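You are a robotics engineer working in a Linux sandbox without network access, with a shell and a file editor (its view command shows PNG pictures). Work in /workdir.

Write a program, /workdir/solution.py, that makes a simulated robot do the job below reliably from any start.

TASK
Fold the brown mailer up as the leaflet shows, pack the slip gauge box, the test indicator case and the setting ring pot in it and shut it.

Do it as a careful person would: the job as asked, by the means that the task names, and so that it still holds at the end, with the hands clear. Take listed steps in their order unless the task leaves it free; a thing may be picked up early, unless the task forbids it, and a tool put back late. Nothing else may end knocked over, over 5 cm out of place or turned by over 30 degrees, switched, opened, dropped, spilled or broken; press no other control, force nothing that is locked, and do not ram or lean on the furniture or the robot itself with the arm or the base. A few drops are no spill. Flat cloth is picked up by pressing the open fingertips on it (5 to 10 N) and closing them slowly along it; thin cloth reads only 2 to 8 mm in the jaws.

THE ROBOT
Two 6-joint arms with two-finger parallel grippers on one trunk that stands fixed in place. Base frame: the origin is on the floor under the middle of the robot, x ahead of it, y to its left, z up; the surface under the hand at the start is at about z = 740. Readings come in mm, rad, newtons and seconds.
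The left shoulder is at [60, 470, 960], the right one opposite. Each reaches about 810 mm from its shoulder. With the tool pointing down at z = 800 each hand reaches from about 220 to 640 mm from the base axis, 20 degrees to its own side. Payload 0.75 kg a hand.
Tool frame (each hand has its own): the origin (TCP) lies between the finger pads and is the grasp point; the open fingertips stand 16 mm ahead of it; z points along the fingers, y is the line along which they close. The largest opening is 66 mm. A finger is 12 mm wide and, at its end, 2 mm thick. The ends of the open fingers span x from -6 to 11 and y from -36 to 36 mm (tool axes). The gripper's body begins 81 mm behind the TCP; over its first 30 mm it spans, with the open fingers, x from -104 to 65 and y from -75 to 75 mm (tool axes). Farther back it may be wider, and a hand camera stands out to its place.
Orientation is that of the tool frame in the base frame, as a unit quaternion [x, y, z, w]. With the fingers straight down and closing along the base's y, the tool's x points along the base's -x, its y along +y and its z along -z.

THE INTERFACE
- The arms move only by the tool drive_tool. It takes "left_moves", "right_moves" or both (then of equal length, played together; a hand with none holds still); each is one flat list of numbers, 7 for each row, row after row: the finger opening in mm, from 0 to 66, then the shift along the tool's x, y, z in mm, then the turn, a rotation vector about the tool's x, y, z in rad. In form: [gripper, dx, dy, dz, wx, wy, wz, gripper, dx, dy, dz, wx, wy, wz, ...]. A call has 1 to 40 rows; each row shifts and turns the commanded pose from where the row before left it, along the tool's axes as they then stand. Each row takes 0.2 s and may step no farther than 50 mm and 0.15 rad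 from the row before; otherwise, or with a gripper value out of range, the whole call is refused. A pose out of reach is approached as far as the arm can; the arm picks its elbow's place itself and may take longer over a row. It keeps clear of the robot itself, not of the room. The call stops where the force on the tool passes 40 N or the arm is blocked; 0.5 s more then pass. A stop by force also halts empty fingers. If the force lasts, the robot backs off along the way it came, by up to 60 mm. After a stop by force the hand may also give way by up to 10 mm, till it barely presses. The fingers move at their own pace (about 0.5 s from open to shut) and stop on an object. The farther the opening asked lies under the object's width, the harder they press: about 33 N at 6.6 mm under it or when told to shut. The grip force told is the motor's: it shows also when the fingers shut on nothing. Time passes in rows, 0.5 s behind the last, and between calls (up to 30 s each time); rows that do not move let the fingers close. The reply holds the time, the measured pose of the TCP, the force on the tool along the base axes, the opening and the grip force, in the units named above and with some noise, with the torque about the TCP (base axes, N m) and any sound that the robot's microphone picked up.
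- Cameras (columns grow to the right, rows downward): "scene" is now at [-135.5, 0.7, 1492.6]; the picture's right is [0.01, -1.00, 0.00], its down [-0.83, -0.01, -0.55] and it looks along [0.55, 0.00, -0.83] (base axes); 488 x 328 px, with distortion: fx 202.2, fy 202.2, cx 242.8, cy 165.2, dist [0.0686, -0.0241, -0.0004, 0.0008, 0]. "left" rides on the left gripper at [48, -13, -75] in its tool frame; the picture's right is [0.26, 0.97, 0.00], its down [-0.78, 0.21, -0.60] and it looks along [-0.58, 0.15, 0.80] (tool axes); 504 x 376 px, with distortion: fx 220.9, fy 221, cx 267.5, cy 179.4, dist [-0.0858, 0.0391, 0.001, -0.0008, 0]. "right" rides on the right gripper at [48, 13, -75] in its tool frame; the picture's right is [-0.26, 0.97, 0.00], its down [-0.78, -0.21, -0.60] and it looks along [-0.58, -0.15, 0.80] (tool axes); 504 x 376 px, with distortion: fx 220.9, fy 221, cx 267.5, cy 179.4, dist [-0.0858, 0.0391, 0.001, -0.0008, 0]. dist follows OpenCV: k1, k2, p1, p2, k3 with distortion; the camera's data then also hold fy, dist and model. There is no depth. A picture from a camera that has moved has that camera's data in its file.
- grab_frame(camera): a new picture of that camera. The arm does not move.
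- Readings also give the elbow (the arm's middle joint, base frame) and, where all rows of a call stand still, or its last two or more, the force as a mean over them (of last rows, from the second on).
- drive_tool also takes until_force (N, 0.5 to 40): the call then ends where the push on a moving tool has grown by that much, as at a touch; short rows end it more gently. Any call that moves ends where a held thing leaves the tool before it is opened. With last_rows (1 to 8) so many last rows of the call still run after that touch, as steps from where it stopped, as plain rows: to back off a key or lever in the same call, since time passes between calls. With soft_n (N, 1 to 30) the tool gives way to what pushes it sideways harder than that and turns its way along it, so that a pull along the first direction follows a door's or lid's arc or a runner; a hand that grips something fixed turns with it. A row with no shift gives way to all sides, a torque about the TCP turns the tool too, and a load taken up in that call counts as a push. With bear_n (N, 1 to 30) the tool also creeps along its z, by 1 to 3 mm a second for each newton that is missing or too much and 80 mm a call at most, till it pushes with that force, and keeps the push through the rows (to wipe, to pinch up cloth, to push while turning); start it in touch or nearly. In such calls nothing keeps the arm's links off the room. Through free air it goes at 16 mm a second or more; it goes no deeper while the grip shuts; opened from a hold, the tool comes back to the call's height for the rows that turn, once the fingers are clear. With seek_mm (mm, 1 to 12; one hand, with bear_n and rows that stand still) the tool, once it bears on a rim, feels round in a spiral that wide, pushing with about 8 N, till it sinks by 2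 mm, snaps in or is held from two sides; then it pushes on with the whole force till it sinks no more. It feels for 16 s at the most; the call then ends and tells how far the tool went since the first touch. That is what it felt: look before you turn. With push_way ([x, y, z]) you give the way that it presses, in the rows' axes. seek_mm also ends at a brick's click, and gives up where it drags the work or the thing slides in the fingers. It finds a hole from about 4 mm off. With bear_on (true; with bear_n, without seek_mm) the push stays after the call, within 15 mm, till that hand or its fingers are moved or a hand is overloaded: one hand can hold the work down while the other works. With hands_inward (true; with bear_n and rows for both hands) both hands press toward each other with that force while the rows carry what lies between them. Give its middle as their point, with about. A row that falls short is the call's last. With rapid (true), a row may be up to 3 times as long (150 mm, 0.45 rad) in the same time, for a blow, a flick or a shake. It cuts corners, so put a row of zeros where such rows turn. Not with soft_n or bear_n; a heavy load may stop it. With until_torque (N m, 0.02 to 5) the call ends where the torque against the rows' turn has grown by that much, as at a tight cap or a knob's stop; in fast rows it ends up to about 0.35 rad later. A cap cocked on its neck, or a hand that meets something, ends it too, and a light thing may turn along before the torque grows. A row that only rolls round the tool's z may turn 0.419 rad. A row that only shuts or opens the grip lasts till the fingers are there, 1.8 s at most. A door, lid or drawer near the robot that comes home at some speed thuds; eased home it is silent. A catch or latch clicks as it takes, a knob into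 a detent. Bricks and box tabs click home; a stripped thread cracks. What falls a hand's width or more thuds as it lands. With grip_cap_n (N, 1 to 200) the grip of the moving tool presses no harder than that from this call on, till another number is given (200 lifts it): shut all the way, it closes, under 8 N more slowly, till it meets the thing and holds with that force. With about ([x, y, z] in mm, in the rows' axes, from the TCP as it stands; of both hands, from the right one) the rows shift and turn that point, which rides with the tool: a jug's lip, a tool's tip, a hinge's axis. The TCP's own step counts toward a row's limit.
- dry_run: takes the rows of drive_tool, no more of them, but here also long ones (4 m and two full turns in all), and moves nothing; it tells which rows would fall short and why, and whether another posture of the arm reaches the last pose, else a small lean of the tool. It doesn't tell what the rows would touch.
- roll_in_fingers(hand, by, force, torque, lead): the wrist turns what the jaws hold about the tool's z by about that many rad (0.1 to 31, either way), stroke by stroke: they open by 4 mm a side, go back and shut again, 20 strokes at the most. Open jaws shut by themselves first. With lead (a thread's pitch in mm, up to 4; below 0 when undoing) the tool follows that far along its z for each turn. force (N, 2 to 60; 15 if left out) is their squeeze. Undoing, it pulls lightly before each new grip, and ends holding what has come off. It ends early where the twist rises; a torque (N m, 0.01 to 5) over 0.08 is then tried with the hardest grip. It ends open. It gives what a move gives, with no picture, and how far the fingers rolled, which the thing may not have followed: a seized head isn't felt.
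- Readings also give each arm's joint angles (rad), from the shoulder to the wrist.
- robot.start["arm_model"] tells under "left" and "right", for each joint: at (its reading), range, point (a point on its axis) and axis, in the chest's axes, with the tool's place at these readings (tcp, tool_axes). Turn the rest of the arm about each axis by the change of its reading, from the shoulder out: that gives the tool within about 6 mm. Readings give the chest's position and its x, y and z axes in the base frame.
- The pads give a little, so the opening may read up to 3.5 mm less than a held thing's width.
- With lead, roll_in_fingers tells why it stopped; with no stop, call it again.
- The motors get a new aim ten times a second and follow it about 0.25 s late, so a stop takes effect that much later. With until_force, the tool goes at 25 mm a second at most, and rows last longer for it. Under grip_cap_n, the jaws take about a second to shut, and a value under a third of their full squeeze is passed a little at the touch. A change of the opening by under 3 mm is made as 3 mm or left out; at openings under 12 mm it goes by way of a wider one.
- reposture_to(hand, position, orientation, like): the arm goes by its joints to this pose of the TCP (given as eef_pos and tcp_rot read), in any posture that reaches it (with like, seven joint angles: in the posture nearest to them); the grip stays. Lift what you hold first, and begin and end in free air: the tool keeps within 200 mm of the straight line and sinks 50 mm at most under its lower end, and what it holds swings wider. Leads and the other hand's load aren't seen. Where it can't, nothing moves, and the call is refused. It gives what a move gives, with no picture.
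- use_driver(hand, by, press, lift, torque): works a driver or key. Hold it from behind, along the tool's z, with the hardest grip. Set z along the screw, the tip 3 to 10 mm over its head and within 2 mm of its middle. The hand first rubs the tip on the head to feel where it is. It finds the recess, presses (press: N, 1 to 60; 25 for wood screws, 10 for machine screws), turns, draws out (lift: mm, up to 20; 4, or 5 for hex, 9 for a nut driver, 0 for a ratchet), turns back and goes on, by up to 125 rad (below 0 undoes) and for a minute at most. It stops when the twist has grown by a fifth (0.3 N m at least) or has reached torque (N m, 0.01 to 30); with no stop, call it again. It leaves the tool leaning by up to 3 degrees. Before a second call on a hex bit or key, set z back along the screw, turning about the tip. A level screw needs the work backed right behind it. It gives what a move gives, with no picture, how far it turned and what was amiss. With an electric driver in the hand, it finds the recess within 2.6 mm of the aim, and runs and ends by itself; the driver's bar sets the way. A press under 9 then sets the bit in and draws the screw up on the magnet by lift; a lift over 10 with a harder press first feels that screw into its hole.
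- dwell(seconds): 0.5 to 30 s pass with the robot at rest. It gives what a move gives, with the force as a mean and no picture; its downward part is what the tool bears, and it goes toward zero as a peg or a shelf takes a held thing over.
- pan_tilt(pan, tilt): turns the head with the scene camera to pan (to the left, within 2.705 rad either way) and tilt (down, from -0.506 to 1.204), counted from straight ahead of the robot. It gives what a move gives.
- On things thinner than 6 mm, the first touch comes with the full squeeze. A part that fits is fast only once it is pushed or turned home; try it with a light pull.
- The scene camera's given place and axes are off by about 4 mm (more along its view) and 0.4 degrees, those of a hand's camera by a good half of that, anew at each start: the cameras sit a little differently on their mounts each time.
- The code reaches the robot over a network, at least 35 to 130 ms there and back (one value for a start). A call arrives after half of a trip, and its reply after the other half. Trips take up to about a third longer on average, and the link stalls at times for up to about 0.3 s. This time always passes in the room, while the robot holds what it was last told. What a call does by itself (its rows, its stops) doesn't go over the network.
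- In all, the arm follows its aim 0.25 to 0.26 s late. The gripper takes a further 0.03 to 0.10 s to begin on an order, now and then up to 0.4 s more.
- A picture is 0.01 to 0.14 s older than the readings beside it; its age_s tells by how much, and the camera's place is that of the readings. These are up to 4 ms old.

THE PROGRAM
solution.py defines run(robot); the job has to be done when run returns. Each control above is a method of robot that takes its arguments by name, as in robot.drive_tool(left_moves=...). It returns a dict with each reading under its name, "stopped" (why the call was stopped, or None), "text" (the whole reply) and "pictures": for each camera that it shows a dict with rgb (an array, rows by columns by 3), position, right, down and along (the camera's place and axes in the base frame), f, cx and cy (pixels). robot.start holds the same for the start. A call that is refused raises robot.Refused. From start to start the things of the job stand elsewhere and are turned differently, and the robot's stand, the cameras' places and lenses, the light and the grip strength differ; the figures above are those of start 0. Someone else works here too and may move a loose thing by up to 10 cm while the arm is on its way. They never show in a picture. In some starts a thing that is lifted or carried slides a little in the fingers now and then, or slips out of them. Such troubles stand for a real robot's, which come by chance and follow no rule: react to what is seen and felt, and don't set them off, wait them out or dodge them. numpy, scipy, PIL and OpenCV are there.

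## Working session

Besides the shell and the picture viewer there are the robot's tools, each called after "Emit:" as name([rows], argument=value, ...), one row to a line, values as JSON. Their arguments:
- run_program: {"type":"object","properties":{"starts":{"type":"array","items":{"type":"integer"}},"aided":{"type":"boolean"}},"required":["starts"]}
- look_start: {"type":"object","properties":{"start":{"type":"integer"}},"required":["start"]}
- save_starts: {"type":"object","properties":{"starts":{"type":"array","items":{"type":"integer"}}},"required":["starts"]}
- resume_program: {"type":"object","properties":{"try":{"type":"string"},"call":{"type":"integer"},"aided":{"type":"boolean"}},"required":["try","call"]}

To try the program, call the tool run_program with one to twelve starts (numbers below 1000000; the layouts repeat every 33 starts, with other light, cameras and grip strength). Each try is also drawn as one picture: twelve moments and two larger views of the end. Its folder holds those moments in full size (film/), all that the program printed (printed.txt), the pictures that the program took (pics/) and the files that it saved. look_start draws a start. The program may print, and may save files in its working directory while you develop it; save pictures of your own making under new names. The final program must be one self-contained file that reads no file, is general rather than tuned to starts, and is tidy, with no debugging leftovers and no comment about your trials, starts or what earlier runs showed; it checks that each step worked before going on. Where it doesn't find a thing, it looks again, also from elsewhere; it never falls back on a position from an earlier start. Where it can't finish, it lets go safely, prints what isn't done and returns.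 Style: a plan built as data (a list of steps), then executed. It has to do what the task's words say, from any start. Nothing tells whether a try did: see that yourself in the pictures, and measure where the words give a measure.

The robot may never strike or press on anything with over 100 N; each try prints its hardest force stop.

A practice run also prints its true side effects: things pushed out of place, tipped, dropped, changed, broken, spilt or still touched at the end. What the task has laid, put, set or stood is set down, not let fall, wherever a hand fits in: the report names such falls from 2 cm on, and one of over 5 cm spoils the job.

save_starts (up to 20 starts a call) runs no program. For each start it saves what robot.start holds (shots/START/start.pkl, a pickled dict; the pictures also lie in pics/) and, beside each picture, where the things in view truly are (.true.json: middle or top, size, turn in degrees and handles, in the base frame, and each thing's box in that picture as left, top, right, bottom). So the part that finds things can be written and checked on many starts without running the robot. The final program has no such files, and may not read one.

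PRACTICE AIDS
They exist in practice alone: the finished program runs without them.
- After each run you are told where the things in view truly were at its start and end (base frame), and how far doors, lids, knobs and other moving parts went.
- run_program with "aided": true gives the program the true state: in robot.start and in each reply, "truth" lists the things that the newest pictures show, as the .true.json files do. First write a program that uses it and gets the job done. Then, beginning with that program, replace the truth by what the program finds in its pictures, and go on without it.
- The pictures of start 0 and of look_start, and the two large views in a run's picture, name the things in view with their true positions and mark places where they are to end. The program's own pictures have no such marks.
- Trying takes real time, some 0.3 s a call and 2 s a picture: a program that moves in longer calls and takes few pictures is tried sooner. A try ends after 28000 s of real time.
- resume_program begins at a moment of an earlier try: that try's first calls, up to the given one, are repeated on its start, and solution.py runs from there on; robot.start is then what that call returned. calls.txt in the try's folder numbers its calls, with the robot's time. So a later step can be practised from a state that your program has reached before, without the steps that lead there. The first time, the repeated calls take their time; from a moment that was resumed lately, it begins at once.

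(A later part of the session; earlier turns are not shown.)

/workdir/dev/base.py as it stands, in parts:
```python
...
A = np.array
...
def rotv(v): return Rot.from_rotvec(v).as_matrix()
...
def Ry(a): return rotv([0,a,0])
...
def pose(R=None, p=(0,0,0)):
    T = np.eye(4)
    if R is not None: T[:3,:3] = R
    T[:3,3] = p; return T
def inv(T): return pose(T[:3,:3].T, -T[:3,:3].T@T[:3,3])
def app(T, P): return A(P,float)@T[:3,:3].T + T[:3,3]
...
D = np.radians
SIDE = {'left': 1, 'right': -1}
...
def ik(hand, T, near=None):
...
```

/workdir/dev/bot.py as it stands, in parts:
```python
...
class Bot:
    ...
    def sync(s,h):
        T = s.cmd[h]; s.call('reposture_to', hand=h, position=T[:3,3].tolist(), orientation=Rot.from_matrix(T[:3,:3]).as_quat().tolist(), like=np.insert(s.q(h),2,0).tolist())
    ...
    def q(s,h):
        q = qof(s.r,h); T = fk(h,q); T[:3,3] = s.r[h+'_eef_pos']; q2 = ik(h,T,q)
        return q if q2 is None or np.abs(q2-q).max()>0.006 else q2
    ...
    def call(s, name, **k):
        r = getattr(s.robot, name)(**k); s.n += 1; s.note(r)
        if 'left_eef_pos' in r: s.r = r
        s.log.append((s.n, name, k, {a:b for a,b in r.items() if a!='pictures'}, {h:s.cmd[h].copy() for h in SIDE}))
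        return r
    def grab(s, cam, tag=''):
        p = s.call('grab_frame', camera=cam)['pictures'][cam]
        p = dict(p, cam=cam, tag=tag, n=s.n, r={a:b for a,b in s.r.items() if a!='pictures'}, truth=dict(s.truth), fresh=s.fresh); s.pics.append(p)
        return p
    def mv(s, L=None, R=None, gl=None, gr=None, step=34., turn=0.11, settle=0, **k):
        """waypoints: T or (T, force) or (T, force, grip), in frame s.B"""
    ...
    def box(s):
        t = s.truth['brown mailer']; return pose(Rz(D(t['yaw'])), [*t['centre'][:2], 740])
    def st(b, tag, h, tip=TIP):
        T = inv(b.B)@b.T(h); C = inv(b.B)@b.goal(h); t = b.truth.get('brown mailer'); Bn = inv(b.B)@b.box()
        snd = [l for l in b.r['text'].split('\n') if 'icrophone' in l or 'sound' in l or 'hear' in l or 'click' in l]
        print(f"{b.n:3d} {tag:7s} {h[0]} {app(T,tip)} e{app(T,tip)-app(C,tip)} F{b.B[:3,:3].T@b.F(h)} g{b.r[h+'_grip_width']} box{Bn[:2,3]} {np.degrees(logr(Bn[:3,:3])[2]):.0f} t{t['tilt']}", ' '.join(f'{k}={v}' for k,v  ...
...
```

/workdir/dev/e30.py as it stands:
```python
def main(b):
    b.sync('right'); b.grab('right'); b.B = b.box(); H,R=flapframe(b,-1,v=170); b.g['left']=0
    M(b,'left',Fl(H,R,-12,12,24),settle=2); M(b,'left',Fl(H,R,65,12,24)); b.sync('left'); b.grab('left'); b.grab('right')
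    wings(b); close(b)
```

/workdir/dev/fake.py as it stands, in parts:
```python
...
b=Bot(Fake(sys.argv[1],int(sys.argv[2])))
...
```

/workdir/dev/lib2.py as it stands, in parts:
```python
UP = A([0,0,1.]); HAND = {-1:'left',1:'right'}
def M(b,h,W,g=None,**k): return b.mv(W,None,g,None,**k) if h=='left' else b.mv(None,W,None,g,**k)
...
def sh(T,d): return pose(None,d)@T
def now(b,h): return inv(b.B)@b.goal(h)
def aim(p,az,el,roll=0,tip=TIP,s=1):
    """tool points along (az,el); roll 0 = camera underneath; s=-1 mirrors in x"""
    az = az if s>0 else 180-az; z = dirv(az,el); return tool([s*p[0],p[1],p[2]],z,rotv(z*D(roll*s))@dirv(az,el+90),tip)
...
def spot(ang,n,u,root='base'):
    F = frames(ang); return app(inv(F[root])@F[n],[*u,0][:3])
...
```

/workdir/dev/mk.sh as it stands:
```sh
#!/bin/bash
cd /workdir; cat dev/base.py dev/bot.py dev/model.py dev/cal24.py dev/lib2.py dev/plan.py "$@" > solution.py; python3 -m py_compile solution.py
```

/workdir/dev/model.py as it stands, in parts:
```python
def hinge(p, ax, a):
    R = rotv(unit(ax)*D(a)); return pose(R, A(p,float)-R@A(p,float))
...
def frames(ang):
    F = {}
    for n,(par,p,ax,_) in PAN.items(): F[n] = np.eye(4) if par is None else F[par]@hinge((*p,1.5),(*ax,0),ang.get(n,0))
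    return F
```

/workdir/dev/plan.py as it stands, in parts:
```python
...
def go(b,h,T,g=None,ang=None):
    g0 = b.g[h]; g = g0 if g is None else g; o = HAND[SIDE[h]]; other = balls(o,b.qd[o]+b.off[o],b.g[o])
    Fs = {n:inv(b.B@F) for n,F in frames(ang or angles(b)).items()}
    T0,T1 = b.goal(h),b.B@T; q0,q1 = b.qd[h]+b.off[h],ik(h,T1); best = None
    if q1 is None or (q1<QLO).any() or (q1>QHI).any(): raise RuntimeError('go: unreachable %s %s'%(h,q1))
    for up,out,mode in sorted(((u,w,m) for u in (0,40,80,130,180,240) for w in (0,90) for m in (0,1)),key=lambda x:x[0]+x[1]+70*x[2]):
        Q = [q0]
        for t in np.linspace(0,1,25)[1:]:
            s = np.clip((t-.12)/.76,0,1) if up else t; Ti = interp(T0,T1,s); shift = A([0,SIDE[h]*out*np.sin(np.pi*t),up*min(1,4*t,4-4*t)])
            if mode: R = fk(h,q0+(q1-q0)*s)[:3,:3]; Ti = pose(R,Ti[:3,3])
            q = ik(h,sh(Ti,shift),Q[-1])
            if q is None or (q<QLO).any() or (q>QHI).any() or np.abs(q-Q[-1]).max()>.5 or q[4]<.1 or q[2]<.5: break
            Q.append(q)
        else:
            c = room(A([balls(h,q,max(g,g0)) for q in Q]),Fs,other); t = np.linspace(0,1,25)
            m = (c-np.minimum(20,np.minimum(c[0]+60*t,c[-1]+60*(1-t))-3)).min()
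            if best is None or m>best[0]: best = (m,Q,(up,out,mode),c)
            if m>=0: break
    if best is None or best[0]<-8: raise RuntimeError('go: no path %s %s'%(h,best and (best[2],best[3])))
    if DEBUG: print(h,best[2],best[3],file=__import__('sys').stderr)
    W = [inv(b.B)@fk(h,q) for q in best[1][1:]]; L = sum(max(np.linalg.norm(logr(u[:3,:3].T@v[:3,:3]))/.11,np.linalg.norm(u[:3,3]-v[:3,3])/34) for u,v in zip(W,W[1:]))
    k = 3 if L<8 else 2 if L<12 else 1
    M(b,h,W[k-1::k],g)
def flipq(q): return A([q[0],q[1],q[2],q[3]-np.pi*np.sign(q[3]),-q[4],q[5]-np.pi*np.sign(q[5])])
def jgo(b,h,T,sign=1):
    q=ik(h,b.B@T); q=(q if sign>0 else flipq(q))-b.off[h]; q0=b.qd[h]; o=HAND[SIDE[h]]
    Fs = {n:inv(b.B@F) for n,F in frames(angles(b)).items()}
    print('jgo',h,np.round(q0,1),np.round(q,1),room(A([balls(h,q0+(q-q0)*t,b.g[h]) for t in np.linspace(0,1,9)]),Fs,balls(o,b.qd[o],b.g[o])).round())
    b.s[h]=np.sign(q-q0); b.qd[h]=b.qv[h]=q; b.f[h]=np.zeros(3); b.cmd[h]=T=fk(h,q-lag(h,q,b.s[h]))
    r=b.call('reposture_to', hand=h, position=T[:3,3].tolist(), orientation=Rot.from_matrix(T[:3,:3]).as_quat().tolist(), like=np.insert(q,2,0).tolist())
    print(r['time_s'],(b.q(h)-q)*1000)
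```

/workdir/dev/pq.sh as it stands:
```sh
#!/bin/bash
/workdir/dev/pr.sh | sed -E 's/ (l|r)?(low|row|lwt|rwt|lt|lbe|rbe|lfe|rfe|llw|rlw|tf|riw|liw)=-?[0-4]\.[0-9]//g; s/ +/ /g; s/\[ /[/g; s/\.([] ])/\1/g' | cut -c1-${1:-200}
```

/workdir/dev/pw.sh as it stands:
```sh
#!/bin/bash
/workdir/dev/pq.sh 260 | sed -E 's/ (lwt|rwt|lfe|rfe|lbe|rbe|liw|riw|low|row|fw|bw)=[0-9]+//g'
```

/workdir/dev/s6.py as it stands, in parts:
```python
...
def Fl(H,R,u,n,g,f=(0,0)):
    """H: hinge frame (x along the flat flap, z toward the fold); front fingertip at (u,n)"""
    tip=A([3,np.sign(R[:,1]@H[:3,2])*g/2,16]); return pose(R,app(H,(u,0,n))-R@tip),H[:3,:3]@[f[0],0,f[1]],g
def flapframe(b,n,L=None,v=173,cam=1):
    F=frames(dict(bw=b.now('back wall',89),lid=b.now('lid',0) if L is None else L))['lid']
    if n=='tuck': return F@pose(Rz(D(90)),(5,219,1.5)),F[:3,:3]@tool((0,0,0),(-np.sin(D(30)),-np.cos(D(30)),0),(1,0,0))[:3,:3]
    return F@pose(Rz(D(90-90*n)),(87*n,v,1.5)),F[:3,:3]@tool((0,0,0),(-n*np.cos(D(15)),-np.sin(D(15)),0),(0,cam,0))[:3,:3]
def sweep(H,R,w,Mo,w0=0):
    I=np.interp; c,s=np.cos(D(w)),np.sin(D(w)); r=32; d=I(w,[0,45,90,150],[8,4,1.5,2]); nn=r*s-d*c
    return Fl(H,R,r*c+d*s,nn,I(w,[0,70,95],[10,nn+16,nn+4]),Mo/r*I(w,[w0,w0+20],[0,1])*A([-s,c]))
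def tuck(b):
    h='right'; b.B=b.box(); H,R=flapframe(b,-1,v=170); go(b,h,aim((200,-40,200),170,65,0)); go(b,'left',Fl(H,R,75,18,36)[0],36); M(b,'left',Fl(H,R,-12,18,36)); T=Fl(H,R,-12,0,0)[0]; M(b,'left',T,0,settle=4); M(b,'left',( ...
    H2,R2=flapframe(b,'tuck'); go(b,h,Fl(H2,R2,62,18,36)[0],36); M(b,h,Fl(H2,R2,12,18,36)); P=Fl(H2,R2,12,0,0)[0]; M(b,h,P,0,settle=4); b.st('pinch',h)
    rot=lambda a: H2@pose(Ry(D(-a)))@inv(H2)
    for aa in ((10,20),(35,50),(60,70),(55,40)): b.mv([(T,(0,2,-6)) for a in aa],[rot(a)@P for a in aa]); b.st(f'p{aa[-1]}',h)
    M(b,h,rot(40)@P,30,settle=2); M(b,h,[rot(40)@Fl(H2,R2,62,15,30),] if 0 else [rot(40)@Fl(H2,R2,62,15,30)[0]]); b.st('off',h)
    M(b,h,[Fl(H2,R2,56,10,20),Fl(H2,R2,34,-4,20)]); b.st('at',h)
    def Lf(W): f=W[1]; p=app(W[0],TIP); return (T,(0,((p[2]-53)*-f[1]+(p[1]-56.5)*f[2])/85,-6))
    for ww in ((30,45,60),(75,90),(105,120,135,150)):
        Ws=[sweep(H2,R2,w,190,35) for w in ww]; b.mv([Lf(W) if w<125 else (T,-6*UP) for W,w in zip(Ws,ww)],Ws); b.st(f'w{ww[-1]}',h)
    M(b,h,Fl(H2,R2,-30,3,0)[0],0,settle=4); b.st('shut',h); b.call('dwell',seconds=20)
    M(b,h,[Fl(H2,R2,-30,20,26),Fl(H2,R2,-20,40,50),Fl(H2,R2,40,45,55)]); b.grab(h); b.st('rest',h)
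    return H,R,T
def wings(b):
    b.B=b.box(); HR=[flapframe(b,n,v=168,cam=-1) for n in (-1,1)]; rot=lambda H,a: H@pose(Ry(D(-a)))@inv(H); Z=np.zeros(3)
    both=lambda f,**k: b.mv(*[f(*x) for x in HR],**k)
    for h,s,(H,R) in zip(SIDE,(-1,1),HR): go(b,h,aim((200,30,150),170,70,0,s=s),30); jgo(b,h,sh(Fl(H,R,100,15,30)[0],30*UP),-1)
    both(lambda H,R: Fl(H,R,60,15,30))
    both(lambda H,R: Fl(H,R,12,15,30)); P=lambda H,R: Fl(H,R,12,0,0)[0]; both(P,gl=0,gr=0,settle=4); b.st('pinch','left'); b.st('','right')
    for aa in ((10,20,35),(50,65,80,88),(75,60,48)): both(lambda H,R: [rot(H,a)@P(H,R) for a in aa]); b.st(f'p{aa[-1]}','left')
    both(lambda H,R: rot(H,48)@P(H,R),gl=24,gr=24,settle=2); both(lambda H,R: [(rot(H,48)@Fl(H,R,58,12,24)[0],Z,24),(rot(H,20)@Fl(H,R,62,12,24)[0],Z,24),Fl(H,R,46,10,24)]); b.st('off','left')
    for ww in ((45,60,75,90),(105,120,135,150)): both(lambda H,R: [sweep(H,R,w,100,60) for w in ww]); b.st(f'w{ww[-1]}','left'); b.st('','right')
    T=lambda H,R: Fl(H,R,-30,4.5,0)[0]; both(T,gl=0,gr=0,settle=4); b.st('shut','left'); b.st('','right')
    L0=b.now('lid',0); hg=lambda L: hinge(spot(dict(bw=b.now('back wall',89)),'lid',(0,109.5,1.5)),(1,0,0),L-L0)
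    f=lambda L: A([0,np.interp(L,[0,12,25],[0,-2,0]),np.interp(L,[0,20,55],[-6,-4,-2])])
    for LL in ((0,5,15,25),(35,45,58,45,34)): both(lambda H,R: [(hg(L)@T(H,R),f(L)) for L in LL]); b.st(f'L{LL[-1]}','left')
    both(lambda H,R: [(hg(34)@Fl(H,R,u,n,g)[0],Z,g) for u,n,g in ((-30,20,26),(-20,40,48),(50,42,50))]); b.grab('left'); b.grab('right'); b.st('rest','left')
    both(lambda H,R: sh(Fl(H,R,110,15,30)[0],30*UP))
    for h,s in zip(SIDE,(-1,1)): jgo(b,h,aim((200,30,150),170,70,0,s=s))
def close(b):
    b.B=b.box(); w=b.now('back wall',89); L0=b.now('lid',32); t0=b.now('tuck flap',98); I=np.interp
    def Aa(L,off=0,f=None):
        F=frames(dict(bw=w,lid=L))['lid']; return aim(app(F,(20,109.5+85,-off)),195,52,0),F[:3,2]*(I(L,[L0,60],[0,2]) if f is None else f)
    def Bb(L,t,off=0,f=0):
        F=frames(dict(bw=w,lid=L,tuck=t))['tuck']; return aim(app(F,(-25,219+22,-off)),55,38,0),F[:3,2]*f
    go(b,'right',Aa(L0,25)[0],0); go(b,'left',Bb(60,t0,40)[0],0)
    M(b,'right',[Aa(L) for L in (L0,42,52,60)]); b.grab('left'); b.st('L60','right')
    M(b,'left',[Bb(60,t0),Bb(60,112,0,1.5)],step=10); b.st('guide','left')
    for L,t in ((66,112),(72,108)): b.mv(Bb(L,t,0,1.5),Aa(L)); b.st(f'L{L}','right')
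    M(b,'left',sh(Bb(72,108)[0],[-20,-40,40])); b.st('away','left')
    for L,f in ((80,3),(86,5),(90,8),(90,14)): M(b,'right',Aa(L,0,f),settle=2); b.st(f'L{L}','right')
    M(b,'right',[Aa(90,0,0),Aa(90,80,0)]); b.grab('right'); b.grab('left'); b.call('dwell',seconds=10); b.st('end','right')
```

```bash
cd /workdir
python3 - <<'E'
s=open('/workdir/dev/plan.py').read()
s=s.replace("ik(h,T1); best = None","ik(h,T1); best = None; sg = np.sign(b.qd[h][4])\n    if sg<0 and q1 is not None: q1 = flipq(q1)").replace("q[4]<.1 or","sg*q[4]<.1 or")
open('/workdir/dev/plan.py','w').write(s)
s=open('/workdir/dev/s6.py').read()
i=s.index('def wings(')
s=s[:i]+'''def wings(b):
    b.B=b.box(); HR=[flapframe(b,n,v=168,cam=-1) for n in (-1,1)]; rot=lambda H,a: H@pose(Ry(D(-a)))@inv(H); Z=np.zeros(3); I=np.interp
    both=lambda f,**k: b.mv(*[f(*x) for x in HR],**k)
    L0=b.now('lid',0); hg=lambda L: hinge(spot(dict(bw=b.now('back wall',89)),'lid',(0,109.5,1.5)),(1,0,0),L-L0)
    for h,s,(H,R) in zip(SIDE,(-1,1),HR): go(b,h,aim((200,30,150),170,70,0,s=s),30); jgo(b,h,sh(Fl(H,R,100,15,30)[0],30*UP),-1)
    both(lambda H,R: Fl(H,R,60,15,30))
    both(lambda H,R: Fl(H,R,12,15,30)); P=lambda H,R: Fl(H,R,12,0,0)[0]; both(P,gl=0,gr=0,settle=4); b.st('pinch','left'); b.st('','right')
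    for LL in ((0,8,16,24,32),(20,10)): both(lambda H,R: [(hg(L)@P(H,R),(0,-I(L,[10,16],[0,1]),-5)) for L in LL]); b.st(f'L{LL[-1]}','left')
    for aa in ((10,20,35),(50,65,80,88),(75,60,48)): both(lambda H,R: [hg(10)@rot(H,a)@P(H,R) for a in aa]); b.st(f'p{aa[-1]}','left')
    HR=[(hg(10)@H,hg(10)[:3,:3]@R) for H,R in HR]; L0=10
    both(lambda H,R: rot(H,48)@P(H,R),gl=24,gr=24,settle=2); both(lambda H,R: [(rot(H,48)@Fl(H,R,58,12,24)[0],Z,24),(rot(H,20)@Fl(H,R,62,12,24)[0],Z,24),Fl(H,R,46,10,24)]); b.st('off','left')
    for ww in ((45,60,75,90),(105,120)): both(lambda H,R: [sweep(H,R,w,100,60) for w in ww]); b.st(f'w{ww[-1]}','left')
    T=lambda H,R: Fl(H,R,-42,26,27.5)[0]; both(lambda H,R: [Fl(H,R,-28,26,28,(-3,0)),Fl(H,R,-42,26,27.5,(-2,0))],settle=2); b.st('V','left'); b.st('','right')
    for LL in ((15,25),(35,45,55)): both(lambda H,R: [(hg(L)@T(H,R),(0,-1,-2)) for L in LL]); b.st(f'L{LL[-1]}','left')
    out=lambda H,R: [(hg(55)@Fl(H,R,u,n,g)[0],Z,g) for u,n,g in ((-35,36,42),(-10,42,48),(50,44,50))]
    w=b.now('back wall',89); t0=b.now('tuck flap',98)
    def Aa(L,off=0,f=None):
        F=frames(dict(bw=w,lid=L))['lid']; return aim(app(F,(20,109.5+85,-off)),190,45,0),F[:3,2]*(1.5 if f is None else f)
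    def Bb(L,t,off=0,f=0):
        F=frames(dict(bw=w,lid=L,tuck=t))['tuck']; return aim(app(F,(-25,219+22,-off)),55,38,0),F[:3,2]*f
    M(b,'right',out(*HR[1])); b.grab('right'); b.st('Rout','right'); go(b,'right',Aa(55,25)[0],0); M(b,'right',Aa(55)); b.st('A','right')
    M(b,'left',out(*HR[0])); b.grab('left'); b.st('Lout','left'); go(b,'left',Bb(60,t0,40)[0],0); M(b,'right',Aa(60))
    M(b,'left',[Bb(60,t0),Bb(60,112,0,1.5)],step=10); b.st('guide','left')
    for L,t in ((66,112),(72,108)): b.mv(Bb(L,t,0,1.5),Aa(L)); b.st(f'L{L}','right')
    M(b,'left',sh(Bb(72,108)[0],[-20,-40,40])); b.st('away','left')
    for L,f in ((80,3),(86,5),(90,8),(90,14)): M(b,'right',Aa(L,0,f),settle=2); b.st(f'L{L}','right')
    M(b,'right',[Aa(90,0,0),Aa(90,80,0)]); b.grab('right'); b.grab('left'); b.call('dwell',seconds=10); b.st('end','right')
'''
open('/workdir/dev/s6.py','w').write(s)
E
sed -i 's/; close(b)//' dev/e30.py; dev/mk.sh dev/s5.py dev/s6.py dev/e30.py; python3 dev/fake.py 056_start24 25
```

```text
ok 47 calls ['jgo left [ 0.6  0.3  1.8  0.3  0.9 -1. ] [ 0.2  0.6  1.9 -1.5 -1.2  0.7] [ 69.  81.  97. 100. 102. 100.  90.  60.  57.]', 'jgo right [ 0.5  0.3  1.8  0.4  0.9 -1.1] [ 0.1  0.6  1.9 -1.6 -1.3  0.7] [ 71.  89. 103. 111. 114. 110. 105.  75.  60.]']
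```

Emit:
resume_program(try="056_start24", call=297, aided=true)

```text
start 24: the program ran to its end; ended at 738 s after 47 calls; force stops 0; side effects: parcel tray was pushed out of place; parcel lid is still touched; parcel left dust is still touched; parcel flap is still touched; picture: runs/058_start24/film.png
truly, at the start (base frame, mm): brown mailer middle [348.0, -96.0, 741.0], turned -87.0 degrees; slip gauge box middle [553.0, 241.0, 754.0], turned -89.0 degrees; brown mailer inside top [352.0, -96.0, 743.0], turned -87.0 degrees; test indicator case middle [473.0, 246.0, 754.0], turned -98.0 degrees; setting ring pot middle [395.0, 250.0, 754.0], turned -93.0 degrees; outgoing tray middle [473.0, 246.0, 747.0], turned -93.0 degrees; red banana plug middle [552.0, 345.0, 746.0], turned -90.0 degrees; red banana plug middle [552.0, 385.0, 746.0], turned -90.0 degrees; yellow banana plug middle [552.0, 430.0, 746.0], turned -90.0 degrees; brown mailer front wall middle [265.0, -99.0, 741.0], turned to 0.0 degrees (shut 90.0, open 0.0); brown mailer left front ear middle [261.0, 20.0, 741.0], turned to -0.0 degrees (shut 90.0, open 0.0); brown mailer left outer wall middle [342.0, 29.0, 741.0], turned to -0.0 degrees (shut 90.0, open 0.0); brown mailer left inner wall middle [340.0, 88.0, 741.0], turned to 0.0 degrees (shut 90.0, open 0.0); brown mailer left wall top middle [341.0, 59.0, 741.0], turned to 0.0 degrees (shut 90.0, open 0.0); brown mailer right front ear middle [272.0, -219.0, 741.0], turned to -0.0 degrees (shut 90.0, open 0.0); brown mailer back wall middle [431.0, -92.0, 741.0], turned to -0.0 degrees (shut 90.0, open 0.0)
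truly, at the end (base frame, mm): brown mailer middle [298.0, -26.0, 745.0], turned -36.0 degrees; slip gauge box middle [344.0, -79.0, 754.0], turned 54.0 degrees; brown mailer inside top [301.0, -22.0, 746.0], turned -36.0 degrees; test indicator case middle [273.0, -32.0, 757.0], turned 52.0 degrees; setting ring pot middle [301.0, -68.0, 756.0], turned 30.0 degrees; brown mailer lid middle [337.0, 22.0, 852.0], turned to -3.2 degrees (shut 90.0, open 0.0); brown mailer left lid wing middle [280.0, 59.0, 856.0], turned to 172.0 degrees (shut 90.0, open 0.0); brown mailer right lid wing middle [400.0, -47.0, 852.0], turned to 77.2 degrees (shut 90.0, open 0.0); brown mailer tuck flap middle [333.0, 13.0, 926.0], turned to 36.0 degrees (shut 90.0, open 0.0); brown mailer right wall top middle [377.0, -83.0, 795.0], turned to 80.6 degrees (shut 90.0, open 0.0); brown mailer back wall middle [332.0, 20.0, 771.0], turned to 89.4 degrees (shut 90.0, open 0.0); brown mailer left wall top middle [223.0, 29.0, 801.0], turned to 80.3 degrees (shut 90.0, open 0.0); brown mailer left back ear middle [241.0, 56.0, 773.0], turned to 89.5 degrees (shut 90.0, open 0.0); brown mailer right inner wall middle [373.0, -80.0, 770.0], turned to 98.5 degrees (shut 90.0, open 0.0); brown mailer right back ear middle [395.0, -56.0, 767.0], turned to 89.5 degrees (shut 90.0, open 0.0); brown mailer right outer wall middle [379.0, -84.0, 768.0], turned to 89.5 degrees (shut 90.0, open 0.0)
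truly, parts that move: brown mailer front wall turns from 90 (shut) to 0 (open) degrees: 0 at the start, 0 to 89.5 on the way, 89.5 at the end; brown mailer left front ear turns from 90 (shut) to 0 (open) degrees: -0 at the start, -0 to 91.1 on the way, 90.9 at the end; brown mailer left outer wall turns from 90 (shut) to 0 (open) degrees: -0 at the start, -0 to 90.7 on the way, 89.6 at the end; brown mailer left inner wall turns from 90 (shut) to 0 (open) degrees: 0 at the start, 0 to 99.2 on the way, 98.8 at the end; brown mailer left wall top turns from 90 (shut) to 0 (open) degrees: 0 at the start, 0 to 80.3 on the way, 80.3 at the end; brown mailer right front ear turns from 90 (shut) to 0 (open) degrees: -0 at the start, -0 to 91.1 on the way, 89.5 at the end; brown mailer back wall turns from 90 (shut) to 0 (open) degrees: -0 at the start, -0 to 91.5 on the way, 89.4 at the end; brown mailer left lid wing turns from 90 (shut) to 0 (open) degrees: 0.2 at the start, -0.6 to 172 on the way, 172 at the end
```

```bash
cd /workdir; dev/pw.sh | tail -n +7
```

```text
 15 r [98.3 57.3 113.4] e[-0.7 0.2 0.4] F[1.3 -2.4 1.7] g2.0 box[0 0] 0 t0 tf=104 
 16 L32 l [-97.7 23.4 104.3] e[1.3 -2.3 0.2] F[1.5 2.7 1.1] g2.0 box[0 0] 0 t0 tf=104 lt=30 
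 17 L10 l [-98.2 45.5 112 ] e[0.8 -1 -0.1] F[-1.2 -3 7.2] g2.0 box[-0 -1] 1 t0 tf=104 lt=10 
 18 p35 l [-96.3 39.6 111.5] e[0.6 -0.2 0.5] F[1.2 1 -0.1] g2.0 box[-0 -1] 1 t0 llw=33 tf=104 lt=10 rlw=34 
 19 p88 l [-87.3 34.1 110.2] e[0.1 -0.6 0.2] F[-2.7 -0.3 1.6] g2.0 box[0 0] 1 t0 llw=86 tf=104 lt=10 rlw=88 
 20 p48 l [-94.5 37.8 110.9] e[0.5 0.1 0.3] F[1.6 1.5 -4 ] g2.0 box[0 0] 1 t0 llw=47 tf=104 lt=10 rlw=49 
 22 off l [-133.3 49.8 113.6] e[-0.3 1.3 1.1] F[-1.2 -2.9 0.9] g24.2 box[0 0] 1 t0 llw=42 tf=104 lt=10 rlw=43 
 23 w90 l [-88.2 33.2 109.8] e[0.3 -0.7 -0.1] F[-2.9 -1.8 1 ] g37.8 box[1 -2] 1 t0 llw=94 tf=104 lt=10 rlw=94 
 24 w120 l [-74.6 38.6 111.6] e[-2.1 4.1 1.6] F[-3.4 -2.2 0.8] g32.4 box[1 -1] 1 t0 llw=122 tf=104 lt=7 rlw=122 
 25 V l [-41.3 32.6 110.2] e[3.7 -1.9 0.2] F[-2.6 -1.9 1.4] g28.1 box[-0 -2] 0 t0 llw=144 tf=104 lt=10 rlw=144 
 25 r [39.1 31.7 110.9] e[-5.9 -2.8 0.9] F[2.1 -1.7 1.2] g27.3 box[-0 -2] 0 t0 llw=144 tf=104 lt=10 rlw=144 
 26 L25 l [-39.6 14.1 101.3] e[5.4 -6.8 -1.2] F[6.1 4.4 0 ] g28.9 box[0.9 -5 ] 2 t0 llw=142 tf=104 lt=23 rlw=141 
 27 L55 l [-39.9 -0.2 87.5] e[5.1 -1.9 9.3] F[-4.8 -3.9 18 ] g28.1 box[0.9 -5 ] 2 t0 llw=145 tf=104 lt=42 rlw=146 
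 29 Rout r [136.4 0.6 80.9] e[-0.6 2.8 8.1] F[0.1 0.7 -0.9] g49.5 box[5.9 -8.1] 2 t0 llw=144 tf=104 lt=41 rlw=86 
 31 A r [21 -1 112.8] e[1 11.5 8.5] F[-3.4 6.8 8.2] g0.0 box[5.9 -8.1] 2 t0 llw=145 tf=104 lt=41 rlw=86 
 33 Lout l [-118.9 -7.7 95.7] e[18.1 -5.1 22.1] F[8.2 1.7 12.8] g50.3 box[-61.4 -23.9] -8 t0 llw=119 tf=104 lt=36 rlw=85 
 36 guide l [-10.2 -39.4 124.8] e[14.8 3.7 37.3] F[-10.1 -8.9 26.4] g4.3 box[45.9 -62.8] 51 t0 llw=172 tf=26 rlw=170 
 37 L66 r [19.3 -23.5 88.7] e[-0.7 -2.8 -1.6] F[-0.2 -0.3 2.4] g0.0 box[46.9 -61.8] 50 t0 llw=172 tf=33 rlw=159 
 38 L72 r [19 -27.9 80.9] e[-1 -3.9 -1.1] F[0.4 -1.3 3.2] g0.0 box[46.9 -61.8] 50 t0 llw=172 tf=36 rlw=149 
 39 away l [-48.9 -67 122.4] e[-3.9 22.3 16.2] F[0.9 4 5.1] g4.3 box[9.4 -91.2] 54 t2 llw=172 tf=36 rlw=76 
 40 L80 r [21.4 -29.9 66.5] e[1.4 -2.8 -4 ] F[0.1 0.2 1.3] g0.0 box[8.4 -92.2] 53 t2 llw=172 tf=36 rlw=72 
 41 L86 r [22.9 -31.2 55.2] e[2.9 -2.9 -6.6] F[-0.1 0.4 1.2] g0.0 box[7.4 -92.1] 53 t2 llw=172 tf=36 rlw=73 
 42 L90 r [24.9 -33.1 45.6] e[4.9 -4.5 -10.2] F[0 0 1.3] g0.0 box[7.4 -93.1] 53 t2 llw=172 tf=36 rlw=74 
 43 L90 r [26.7 -33.7 40.9] e[6.7 -5.1 -15 ] F[0 -1.4 6.9] g0.0 box[7.4 -93.1] 53 t2 llw=172 tf=36 rlw=75 
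 47 end r [19 -27.6 139.2] e[-1 1.2 3.3] F[-0.6 0.5 -1.9] g0.0 box[7.3 -95.1] 53 t2 llw=172 tf=36 rlw=77 
```

```bash
cd /workdir
python3 - <<'E'
s=open('/workdir/dev/s6.py').read()
a=s.index("    for ww in ((45,60,75,90),(105,120)): both"); c=s.index("    w=b.now('back wall',89); t0")
s=s[:a]+'''    HR=[(sh(H,12*hg(10)[:3,:3]@UP),rotv(H[:3,2]*D(-7*s))@R) for s,(H,R) in zip((-1,1),HR)]; print([R[:,2] for H,R in HR])
    for ww in ((45,60,75,90),(105,120,135)): both(lambda H,R: [sweep(H,R,w,100,60) for w in ww]); b.st(f'w{ww[-1]}','left')
    for LL in ((15,25),(35,46)): both(lambda H,R: [(hg(L)@sweep(H,R,135,0)[0],A([0,-1,-2])+3*H[:3,0]*-1) for L in LL]); b.st(f'L{LL[-1]}','left')
    out=lambda H,R: [(hg(46)@Fl(H,R,u,n,g)[0],Z,g) for u,n,g in ((-12,30,36),(0,30,38),(20,28,38),(50,28,38))]
'''+s[c:]
s=s.replace("Aa(55,25)[0],0); M(b,'right',Aa(55))","Aa(46,25)[0],0); M(b,'right',Aa(46))").replace("M(b,'right',Aa(60))","M(b,'right',[Aa(53),Aa(60)]); b.st('L60','right')")
open('/workdir/dev/s6.py','w').write(s)
E
dev/mk.sh dev/s5.py dev/s6.py dev/e30.py; python3 dev/fake.py 056_start24 25; python3 - <<'E'
__file__='/workdir/dev/coll.py'; exec(open(__file__).read()); exec(open('/workdir/dev/s6.py').read())
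class Bb:
    def now(s,n,d=0): return d
np.set_printoptions(precision=2)
for s in (-1,1):
    H,R=flapframe(Bb(),s,v=168,cam=-1); print(R[:,2],(rotv(H[:3,2]*D(-7*s))@R)[:,2])
E
```

```text
ok 46 calls ['jgo left [ 0.6  0.3  1.8  0.3  0.9 -1. ] [ 0.2  0.6  1.9 -1.5 -1.2  0.7] [ 69.  81.  97. 100. 102. 100.  90.  60.  57.]', 'jgo right [ 0.5  0.3  1.8  0.4  0.9 -1.1] [ 0.1  0.6  1.9 -1.6 -1.3  0.7] [ 71.  89. 103. 111. 114. 110. 105.  75.  60.]']
[ 0.97 -0.   -0.26] [ 0.99 -0.   -0.14]
[-0.97 -0.   -0.26] [-0.99 -0.   -0.14]
```

Emit:
resume_program(try="056_start24", call=297, aided=true)

```text
start 24: the program ran to its end; ended at 736 s after 46 calls; force stops 0; side effects: parcel tray was pushed out of place; picture: runs/059_start24/film.png
truly, at the start (base frame, mm): brown mailer middle [348.0, -96.0, 741.0], turned -87.0 degrees; slip gauge box middle [553.0, 241.0, 754.0], turned -89.0 degrees; brown mailer inside top [352.0, -96.0, 743.0], turned -87.0 degrees; test indicator case middle [473.0, 246.0, 754.0], turned -98.0 degrees; setting ring pot middle [395.0, 250.0, 754.0], turned -93.0 degrees; outgoing tray middle [473.0, 246.0, 747.0], turned -93.0 degrees; red banana plug middle [552.0, 345.0, 746.0], turned -90.0 degrees; red banana plug middle [552.0, 385.0, 746.0], turned -90.0 degrees; yellow banana plug middle [552.0, 430.0, 746.0], turned -90.0 degrees; brown mailer front wall middle [265.0, -99.0, 741.0], turned to 0.0 degrees (shut 90.0, open 0.0); brown mailer left front ear middle [261.0, 20.0, 741.0], turned to -0.0 degrees (shut 90.0, open 0.0); brown mailer left outer wall middle [342.0, 29.0, 741.0], turned to -0.0 degrees (shut 90.0, open 0.0); brown mailer left inner wall middle [340.0, 88.0, 741.0], turned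 to 0.0 degrees (shut 90.0, open 0.0); brown mailer left wall top middle [341.0, 59.0, 741.0], turned to 0.0 degrees (shut 90.0, open 0.0); brown mailer right front ear middle [272.0, -219.0, 741.0], turned to -0.0 degrees (shut 90.0, open 0.0); brown mailer back wall middle [431.0, -92.0, 741.0], turned to -0.0 degrees (shut 90.0, open 0.0)
truly, at the end (base frame, mm): brown mailer middle [384.0, -17.0, 741.0], turned -90.0 degrees; slip gauge box middle [389.0, -75.0, 753.0], turned 4.0 degrees; test indicator case middle [386.0, 36.0, 753.0], turned -3.0 degrees; setting ring pot middle [381.0, -20.0, 753.0], turned 0.0 degrees; brown mailer tuck flap middle [339.0, -18.0, 830.0], turned to 103.3 degrees (shut 90.0, open 0.0); brown mailer lid middle [392.0, -17.0, 823.0], turned to 56.9 degrees (shut 90.0, open 0.0); brown mailer right lid wing middle [382.0, -105.0, 808.0], turned to 87.7 degrees (shut 90.0, open 0.0); brown mailer left lid wing middle [381.0, 70.0, 808.0], turned to 87.7 degrees (shut 90.0, open 0.0); brown mailer front wall middle [327.0, -18.0, 768.0], turned to 89.4 degrees (shut 90.0, open 0.0); brown mailer left front ear middle [351.0, 78.0, 767.0], turned to 89.5 degrees (shut 90.0, open 0.0); brown mailer left wall top middle [383.0, 78.0, 795.0], turned to 79.9 degrees (shut 90.0, open 0.0); brown mailer right wall top middle [384.0, -113.0, 795.0], turned to 80.2 degrees (shut 90.0, open 0.0); brown mailer left inner wall middle [383.0, 74.0, 770.0], turned to 99.2 degrees (shut 90.0, open 0.0); brown mailer left outer wall middle [383.0, 81.0, 768.0], turned to 89.6 degrees (shut 90.0, open 0.0); brown mailer right inner wall middle [384.0, -109.0, 770.0], turned to 98.9 degrees (shut 90.0, open 0.0); brown mailer right outer wall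 middle [384.0, -116.0, 768.0], turned to 89.6 degrees (shut 90.0, open 0.0)
truly, parts that move: brown mailer front wall turns from 90 (shut) to 0 (open) degrees: 0 at the start, 0 to 89.5 on the way, 89.4 at the end; brown mailer left front ear turns from 90 (shut) to 0 (open) degrees: -0 at the start, -0 to 89.5 on the way, 89.5 at the end; brown mailer left outer wall turns from 90 (shut) to 0 (open) degrees: -0 at the start, -0 to 89.6 on the way, 89.6 at the end; brown mailer left inner wall turns from 90 (shut) to 0 (open) degrees: 0 at the start, 0 to 99.2 on the way, 99.2 at the end; brown mailer left wall top turns from 90 (shut) to 0 (open) degrees: 0 at the start, 0 to 79.9 on the way, 79.9 at the end; brown mailer right front ear turns from 90 (shut) to 0 (open) degrees: -0 at the start, -0 to 89.5 on the way, 89.5 at the end; brown mailer back wall turns from 90 (shut) to 0 (open) degrees: -0 at the start, -0 to 91.5 on the way, 91.4 at the end; brown mailer left lid wing turns from 90 (shut) to 0 (open) degrees: 0.2 at the start, -0.7 to 137.9 on the way, 87.7 at the end
```

```bash
cd /workdir; dev/pw.sh | tail -n +13
```

```text
 22 off l [-133.6 49.4 113.5] e[-0.6 0.9 1.1] F[-1.3 -2.9 0.9] g24.2 box[0 1] 1 t0 llw=42 tf=104 lt=10 rlw=43 
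[array([1 , 0 , -0.1]), array([-1 , 0 , -0.1])]
 23 w90 l [-87.3 33.3 121.6] e[1.2 -0.6 -0.3] F[-2.7 -2.3 1.1] g37.8 box[0 0] 1 t0 llw=95 tf=104 lt=10 rlw=92 
 24 w135 l [-70.5 43.7 124.5] e[-4.8 7 2.1] F[-3.6 -2.6 0.8] g28.5 box[-1 2] 1 t0 llw=134 tf=104 lt=6 rlw=128 
 25 L25 l [-62.4 15.5 113.2] e[3.3 -4.3 -1.8] F[0.1 2.9 0.3] g28.1 box[-1.1 -4 ] 1 t0 llw=137 tf=104 lt=19 rlw=134 
 26 L46 l [-61.6 -4.2 97.4] e[4.1 -4.8 -0.3] F[0 2.1 2.8] g28.5 box[-1.1 -5 ] 1 t0 llw=138 tf=104 lt=39 rlw=134 
 28 Rout r [138.4 3.6 98.8] e[1.4 2.4 0.3] F[0.1 2 -3.2] g38.2 box[-1.1 -6 ] 1 t0 llw=137 tf=104 lt=38 rlw=86 
 30 A r [20.9 -0.1 116.4] e[0.9 3.3 1.6] F[-2.9 5.1 1 ] g0.0 box[-0.1 -7 ] 1 t0 llw=138 tf=104 lt=39 rlw=86 
 32 Lout l [-136.4 3.5 99.3] e[0.6 2.6 -0 ] F[1.1 1 -3.2] g38.2 box[-0.1 -8 ] 1 t0 llw=86 tf=104 lt=39 rlw=86 
 34 L60 r [20.6 -12 101.1] e[0.6 4.2 2.7] F[-0.5 1.9 4.2] g0.0 box[-0.2 -9 ] 0 t0 llw=88 tf=104 lt=54 rlw=88 
 35 guide l [-21.3 -48.2 87.1] e[3.7 -5.5 -0.7] F[-2.4 -4.2 1.2] g0.0 box[-0.2 -9 ] 0 t0 llw=88 tf=131 lt=55 rlw=88 
 36 L66 r [20.7 -14.9 94.7] e[0.7 5.5 4.2] F[0.5 1.9 5.2] g0.0 box[-0.2 -9 ] 0 t0 llw=88 tf=135 lt=59 rlw=88 
 37 L72 r [21.5 -16.2 86.5] e[1.5 7.6 4.2] F[-0.1 2.8 5.9] g0.0 box[-0.1 -8 ] 0 t0 llw=88 tf=128 lt=66 rlw=88 
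 38 away l [-44.8 -88.4 106.4] e[0.2 0.6 -0.1] F[3.4 1 -2.1] g0.0 box[-0.1 -8 ] -1 t0 llw=88 tf=104 lt=69 rlw=88 
 39 L80 r [21.1 -24.5 70.7] e[1.1 2.3 -0.1] F[-1.5 1.9 3.7] g0.0 box[-0.2 -9 ] -1 t0 llw=88 tf=103 lt=80 rlw=88 
 40 L86 r [22 -26.9 59.2] e[2 1.2 -2.8] F[-0.7 1.7 4 ] g0.0 box[-0.2 -9 ] -1 t0 llw=89 tf=103 lt=89 rlw=89 
 41 L90 r [19.8 -29 56.3] e[-0.2 -0.6 0.2] F[0.4 -0.6 11 ] g0.0 box[-0.2 -9 ] -1 t0 llw=89 tf=103 lt=92 rlw=89 
 42 L90 r [19.4 -29.8 55.9] e[-0.6 -1.4 -0.2] F[0.2 -1.4 18.2] g0.0 box[-0.2 -9 ] -1 t0 llw=89 tf=103 lt=92 rlw=89 
 46 end r [20 -26.3 140 ] e[-0 1.9 3.9] F[-0.6 0.5 -1.9] g0.0 box[-0.2 -9 ] -1 t0 llw=88 tf=103 lt=57 rlw=88 
```

```bash
cd /workdir
python3 - <<'E'
s=open('/workdir/dev/s6.py').read()
a=s.index("def tuck("); c=s.index("def wings(")
s=s[:a]+'''def tuck(b):
    h='right'; b.B=b.box(); H,R=flapframe(b,-1,v=170); go(b,h,aim((200,-40,200),170,65,0)); go(b,'left',Fl(H,R,75,18,36)[0],36); M(b,'left',Fl(H,R,-12,18,36)); T=Fl(H,R,-12,0,0)[0]; M(b,'left',T,0,settle=4); M(b,'left',(T,-6*UP)); b.st('hold','left')
    H2,R2=flapframe(b,'tuck'); go(b,h,Fl(H2,R2,62,18,36)[0],36); M(b,h,Fl(H2,R2,12,18,36)); P=Fl(H2,R2,12,0,0)[0]; M(b,h,P,0,settle=4); b.st('pinch',h)
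    rot=lambda a: H2@pose(Ry(D(-a)))@inv(H2)
    for aa in ((10,20,35,50,65,80,92),(80,65,54)):
        b.mv([(T,(0,2,-6)) for a in aa],[rot(a)@P for a in aa]); b.st(f'p{aa[-1]}',h)
        if aa[-1]>90: b.call('dwell',seconds=5)
    M(b,h,rot(54)@P,30,settle=2); M(b,h,[rot(54)@Fl(H2,R2,70,15,30)[0]]); b.st('off',h)
    M(b,'left',T); M(b,'left',Fl(H,R,-12,12,24),settle=2); M(b,'left',Fl(H,R,65,12,24)); b.grab('left'); b.grab('right')
'''+s[c:]
s=s.replace("((45,60,75,90),(105,120,135))","((45,60,75,90),(100,112))").replace("sweep(H,R,135,0)","sweep(H,R,112,0)").replace("((-12,30,36),(0,30,38)","((0,30,38)")
s=s.replace("def Bb(L,t,off=0,f=0):","def Bb(L,t,off=0,f=0,r=34):").replace("219+22,-off","219+r,-off")
a=s.index("go(b,'left',Bb(60,t0,40)"); c=s.index("    for L,f in ((80,3)")
s=s[:a]+'''go(b,'left',Bb(55,t0,30)[0],0); M(b,'right',[Aa(50),Aa(55)]); b.st('L55','right')
    for tt in ((t0,65,80),(90,100),(108,114)): b.mv([Bb(55,t,0,I(t,[t0,90],[0,4.5])) for t in tt],[Aa(55,0,I(t,[85,112],[0.5,3])) for t in tt],step=12); b.st(f't{tt[-1]}','left')
    for L,t,r in ((62,114,32),(68,112,26),(72,108,22)): b.mv(Bb(L,t,0,150/r*(t-65)/49,r),Aa(L,0,3.5)); b.st(f'L{L}','right')
    M(b,'left',[Bb(72,100,0,0,22),sh(Bb(72,100,0,0,22)[0],[-20,-40,40])]); b.st('away','left')
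'''+s[c:]
open('/workdir/dev/s6.py','w').write(s)
E
cat > dev/e30.py <<'E'
def main(b):
    b.sync('left'); b.sync('right'); b.grab('right'); b.grab('left'); b.B = b.box()
    tuck(b); wings(b)
E
dev/mk.sh dev/s5.py dev/s6.py dev/e30.py; python3 dev/fake.py 055_start24 40
```

```text
ok 64 calls ['jgo left [ 0.6  0.3  1.8  0.3  0.9 -1. ] [ 0.2  0.6  1.9 -1.5 -1.2  0.7] [ 69.  82.  97. 101. 103. 100.  91.  61.  57.]', 'jgo right [ 0.5  0.2  1.8  0.4  0.9 -1.1] [ 0.1  0.6  1.9 -1.6 -1.3  0.7] [ 71.  87. 101. 109. 112. 108. 104.  74.  60.]']
```

Emit:
resume_program(try="055_start24", call=271, aided=true)

```text
start 24: the program ran to its end; ended at 713 s after 64 calls; force stops 0; side effects: parcel tray was pushed out of place; picture: runs/060_start24/film.png
truly, at the start (base frame, mm): brown mailer middle [348.0, -96.0, 741.0], turned -87.0 degrees; slip gauge box middle [553.0, 241.0, 754.0], turned -89.0 degrees; brown mailer inside top [352.0, -96.0, 743.0], turned -87.0 degrees; test indicator case middle [473.0, 246.0, 754.0], turned -98.0 degrees; setting ring pot middle [395.0, 250.0, 754.0], turned -93.0 degrees; outgoing tray middle [473.0, 246.0, 747.0], turned -93.0 degrees; red banana plug middle [552.0, 345.0, 746.0], turned -90.0 degrees; red banana plug middle [552.0, 385.0, 746.0], turned -90.0 degrees; yellow banana plug middle [552.0, 430.0, 746.0], turned -90.0 degrees; brown mailer front wall middle [265.0, -99.0, 741.0], turned to 0.0 degrees (shut 90.0, open 0.0); brown mailer left front ear middle [261.0, 20.0, 741.0], turned to -0.0 degrees (shut 90.0, open 0.0); brown mailer left outer wall middle [342.0, 29.0, 741.0], turned to -0.0 degrees (shut 90.0, open 0.0); brown mailer left inner wall middle [340.0, 88.0,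 741.0], turned to 0.0 degrees (shut 90.0, open 0.0); brown mailer left wall top middle [341.0, 59.0, 741.0], turned to 0.0 degrees (shut 90.0, open 0.0); brown mailer right front ear middle [272.0, -219.0, 741.0], turned to -0.0 degrees (shut 90.0, open 0.0); brown mailer back wall middle [431.0, -92.0, 741.0], turned to -0.0 degrees (shut 90.0, open 0.0)
truly, at the end (base frame, mm): brown mailer middle [414.0, -29.0, 741.0], turned -107.0 degrees; slip gauge box middle [401.0, -86.0, 753.0], turned -13.0 degrees; test indicator case middle [434.0, 20.0, 753.0], turned -20.0 degrees; setting ring pot middle [411.0, -32.0, 753.0], turned -17.0 degrees; brown mailer tuck flap middle [354.0, -10.0, 843.0], turned to 40.6 degrees (shut 90.0, open 0.0); brown mailer lid middle [421.0, -31.0, 821.0], turned to 59.8 degrees (shut 90.0, open 0.0); brown mailer right lid wing middle [386.0, -112.0, 805.0], turned to 87.8 degrees (shut 90.0, open 0.0); brown mailer right wall top middle [387.0, -120.0, 795.0], turned to 80.1 degrees (shut 90.0, open 0.0); brown mailer front wall middle [361.0, -13.0, 768.0], turned to 90.9 degrees (shut 90.0, open 0.0); brown mailer right inner wall middle [388.0, -116.0, 770.0], turned to 99.0 degrees (shut 90.0, open 0.0); brown mailer right outer wall middle [386.0, -123.0, 768.0], turned to 89.6 degrees (shut 90.0, open 0.0); brown mailer left lid wing middle [437.0, 56.0, 805.0], turned to 87.8 degrees (shut 90.0, open 0.0); brown mailer back wall middle [468.0, -45.0, 768.0], turned to 91.4 degrees (shut 90.0, open 0.0); brown mailer left wall top middle [442.0, 62.0, 795.0], turned to 79.9 degrees (shut 90.0, open 0.0); brown mailer left inner wall middle [441.0, 59.0, 770.0], turned to 99.2 degrees (shut 90.0, open 0.0); brown mailer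 left outer wall middle [443.0, 65.0, 768.0], turned to 89.6 degrees (shut 90.0, open 0.0)
truly, parts that move: brown mailer front wall turns from 90 (shut) to 0 (open) degrees: 0 at the start, 0 to 90.9 on the way, 90.9 at the end; brown mailer left front ear turns from 90 (shut) to 0 (open) degrees: -0 at the start, -0 to 89.5 on the way, 89.5 at the end; brown mailer left outer wall turns from 90 (shut) to 0 (open) degrees: -0 at the start, -0 to 89.6 on the way, 89.6 at the end; brown mailer left inner wall turns from 90 (shut) to 0 (open) degrees: 0 at the start, 0 to 99.2 on the way, 99.2 at the end; brown mailer left wall top turns from 90 (shut) to 0 (open) degrees: 0 at the start, 0 to 79.9 on the way, 79.9 at the end; brown mailer right front ear turns from 90 (shut) to 0 (open) degrees: -0 at the start, -0 to 89.5 on the way, 89.5 at the end; brown mailer back wall turns from 90 (shut) to 0 (open) degrees: -0 at the start, -0 to 91.5 on the way, 91.4 at the end; brown mailer lid turns from 90 (shut) to 0 (open) degrees: 0.2 at the start, -0.3 to 86.9 on the way, 59.8 at the end
```

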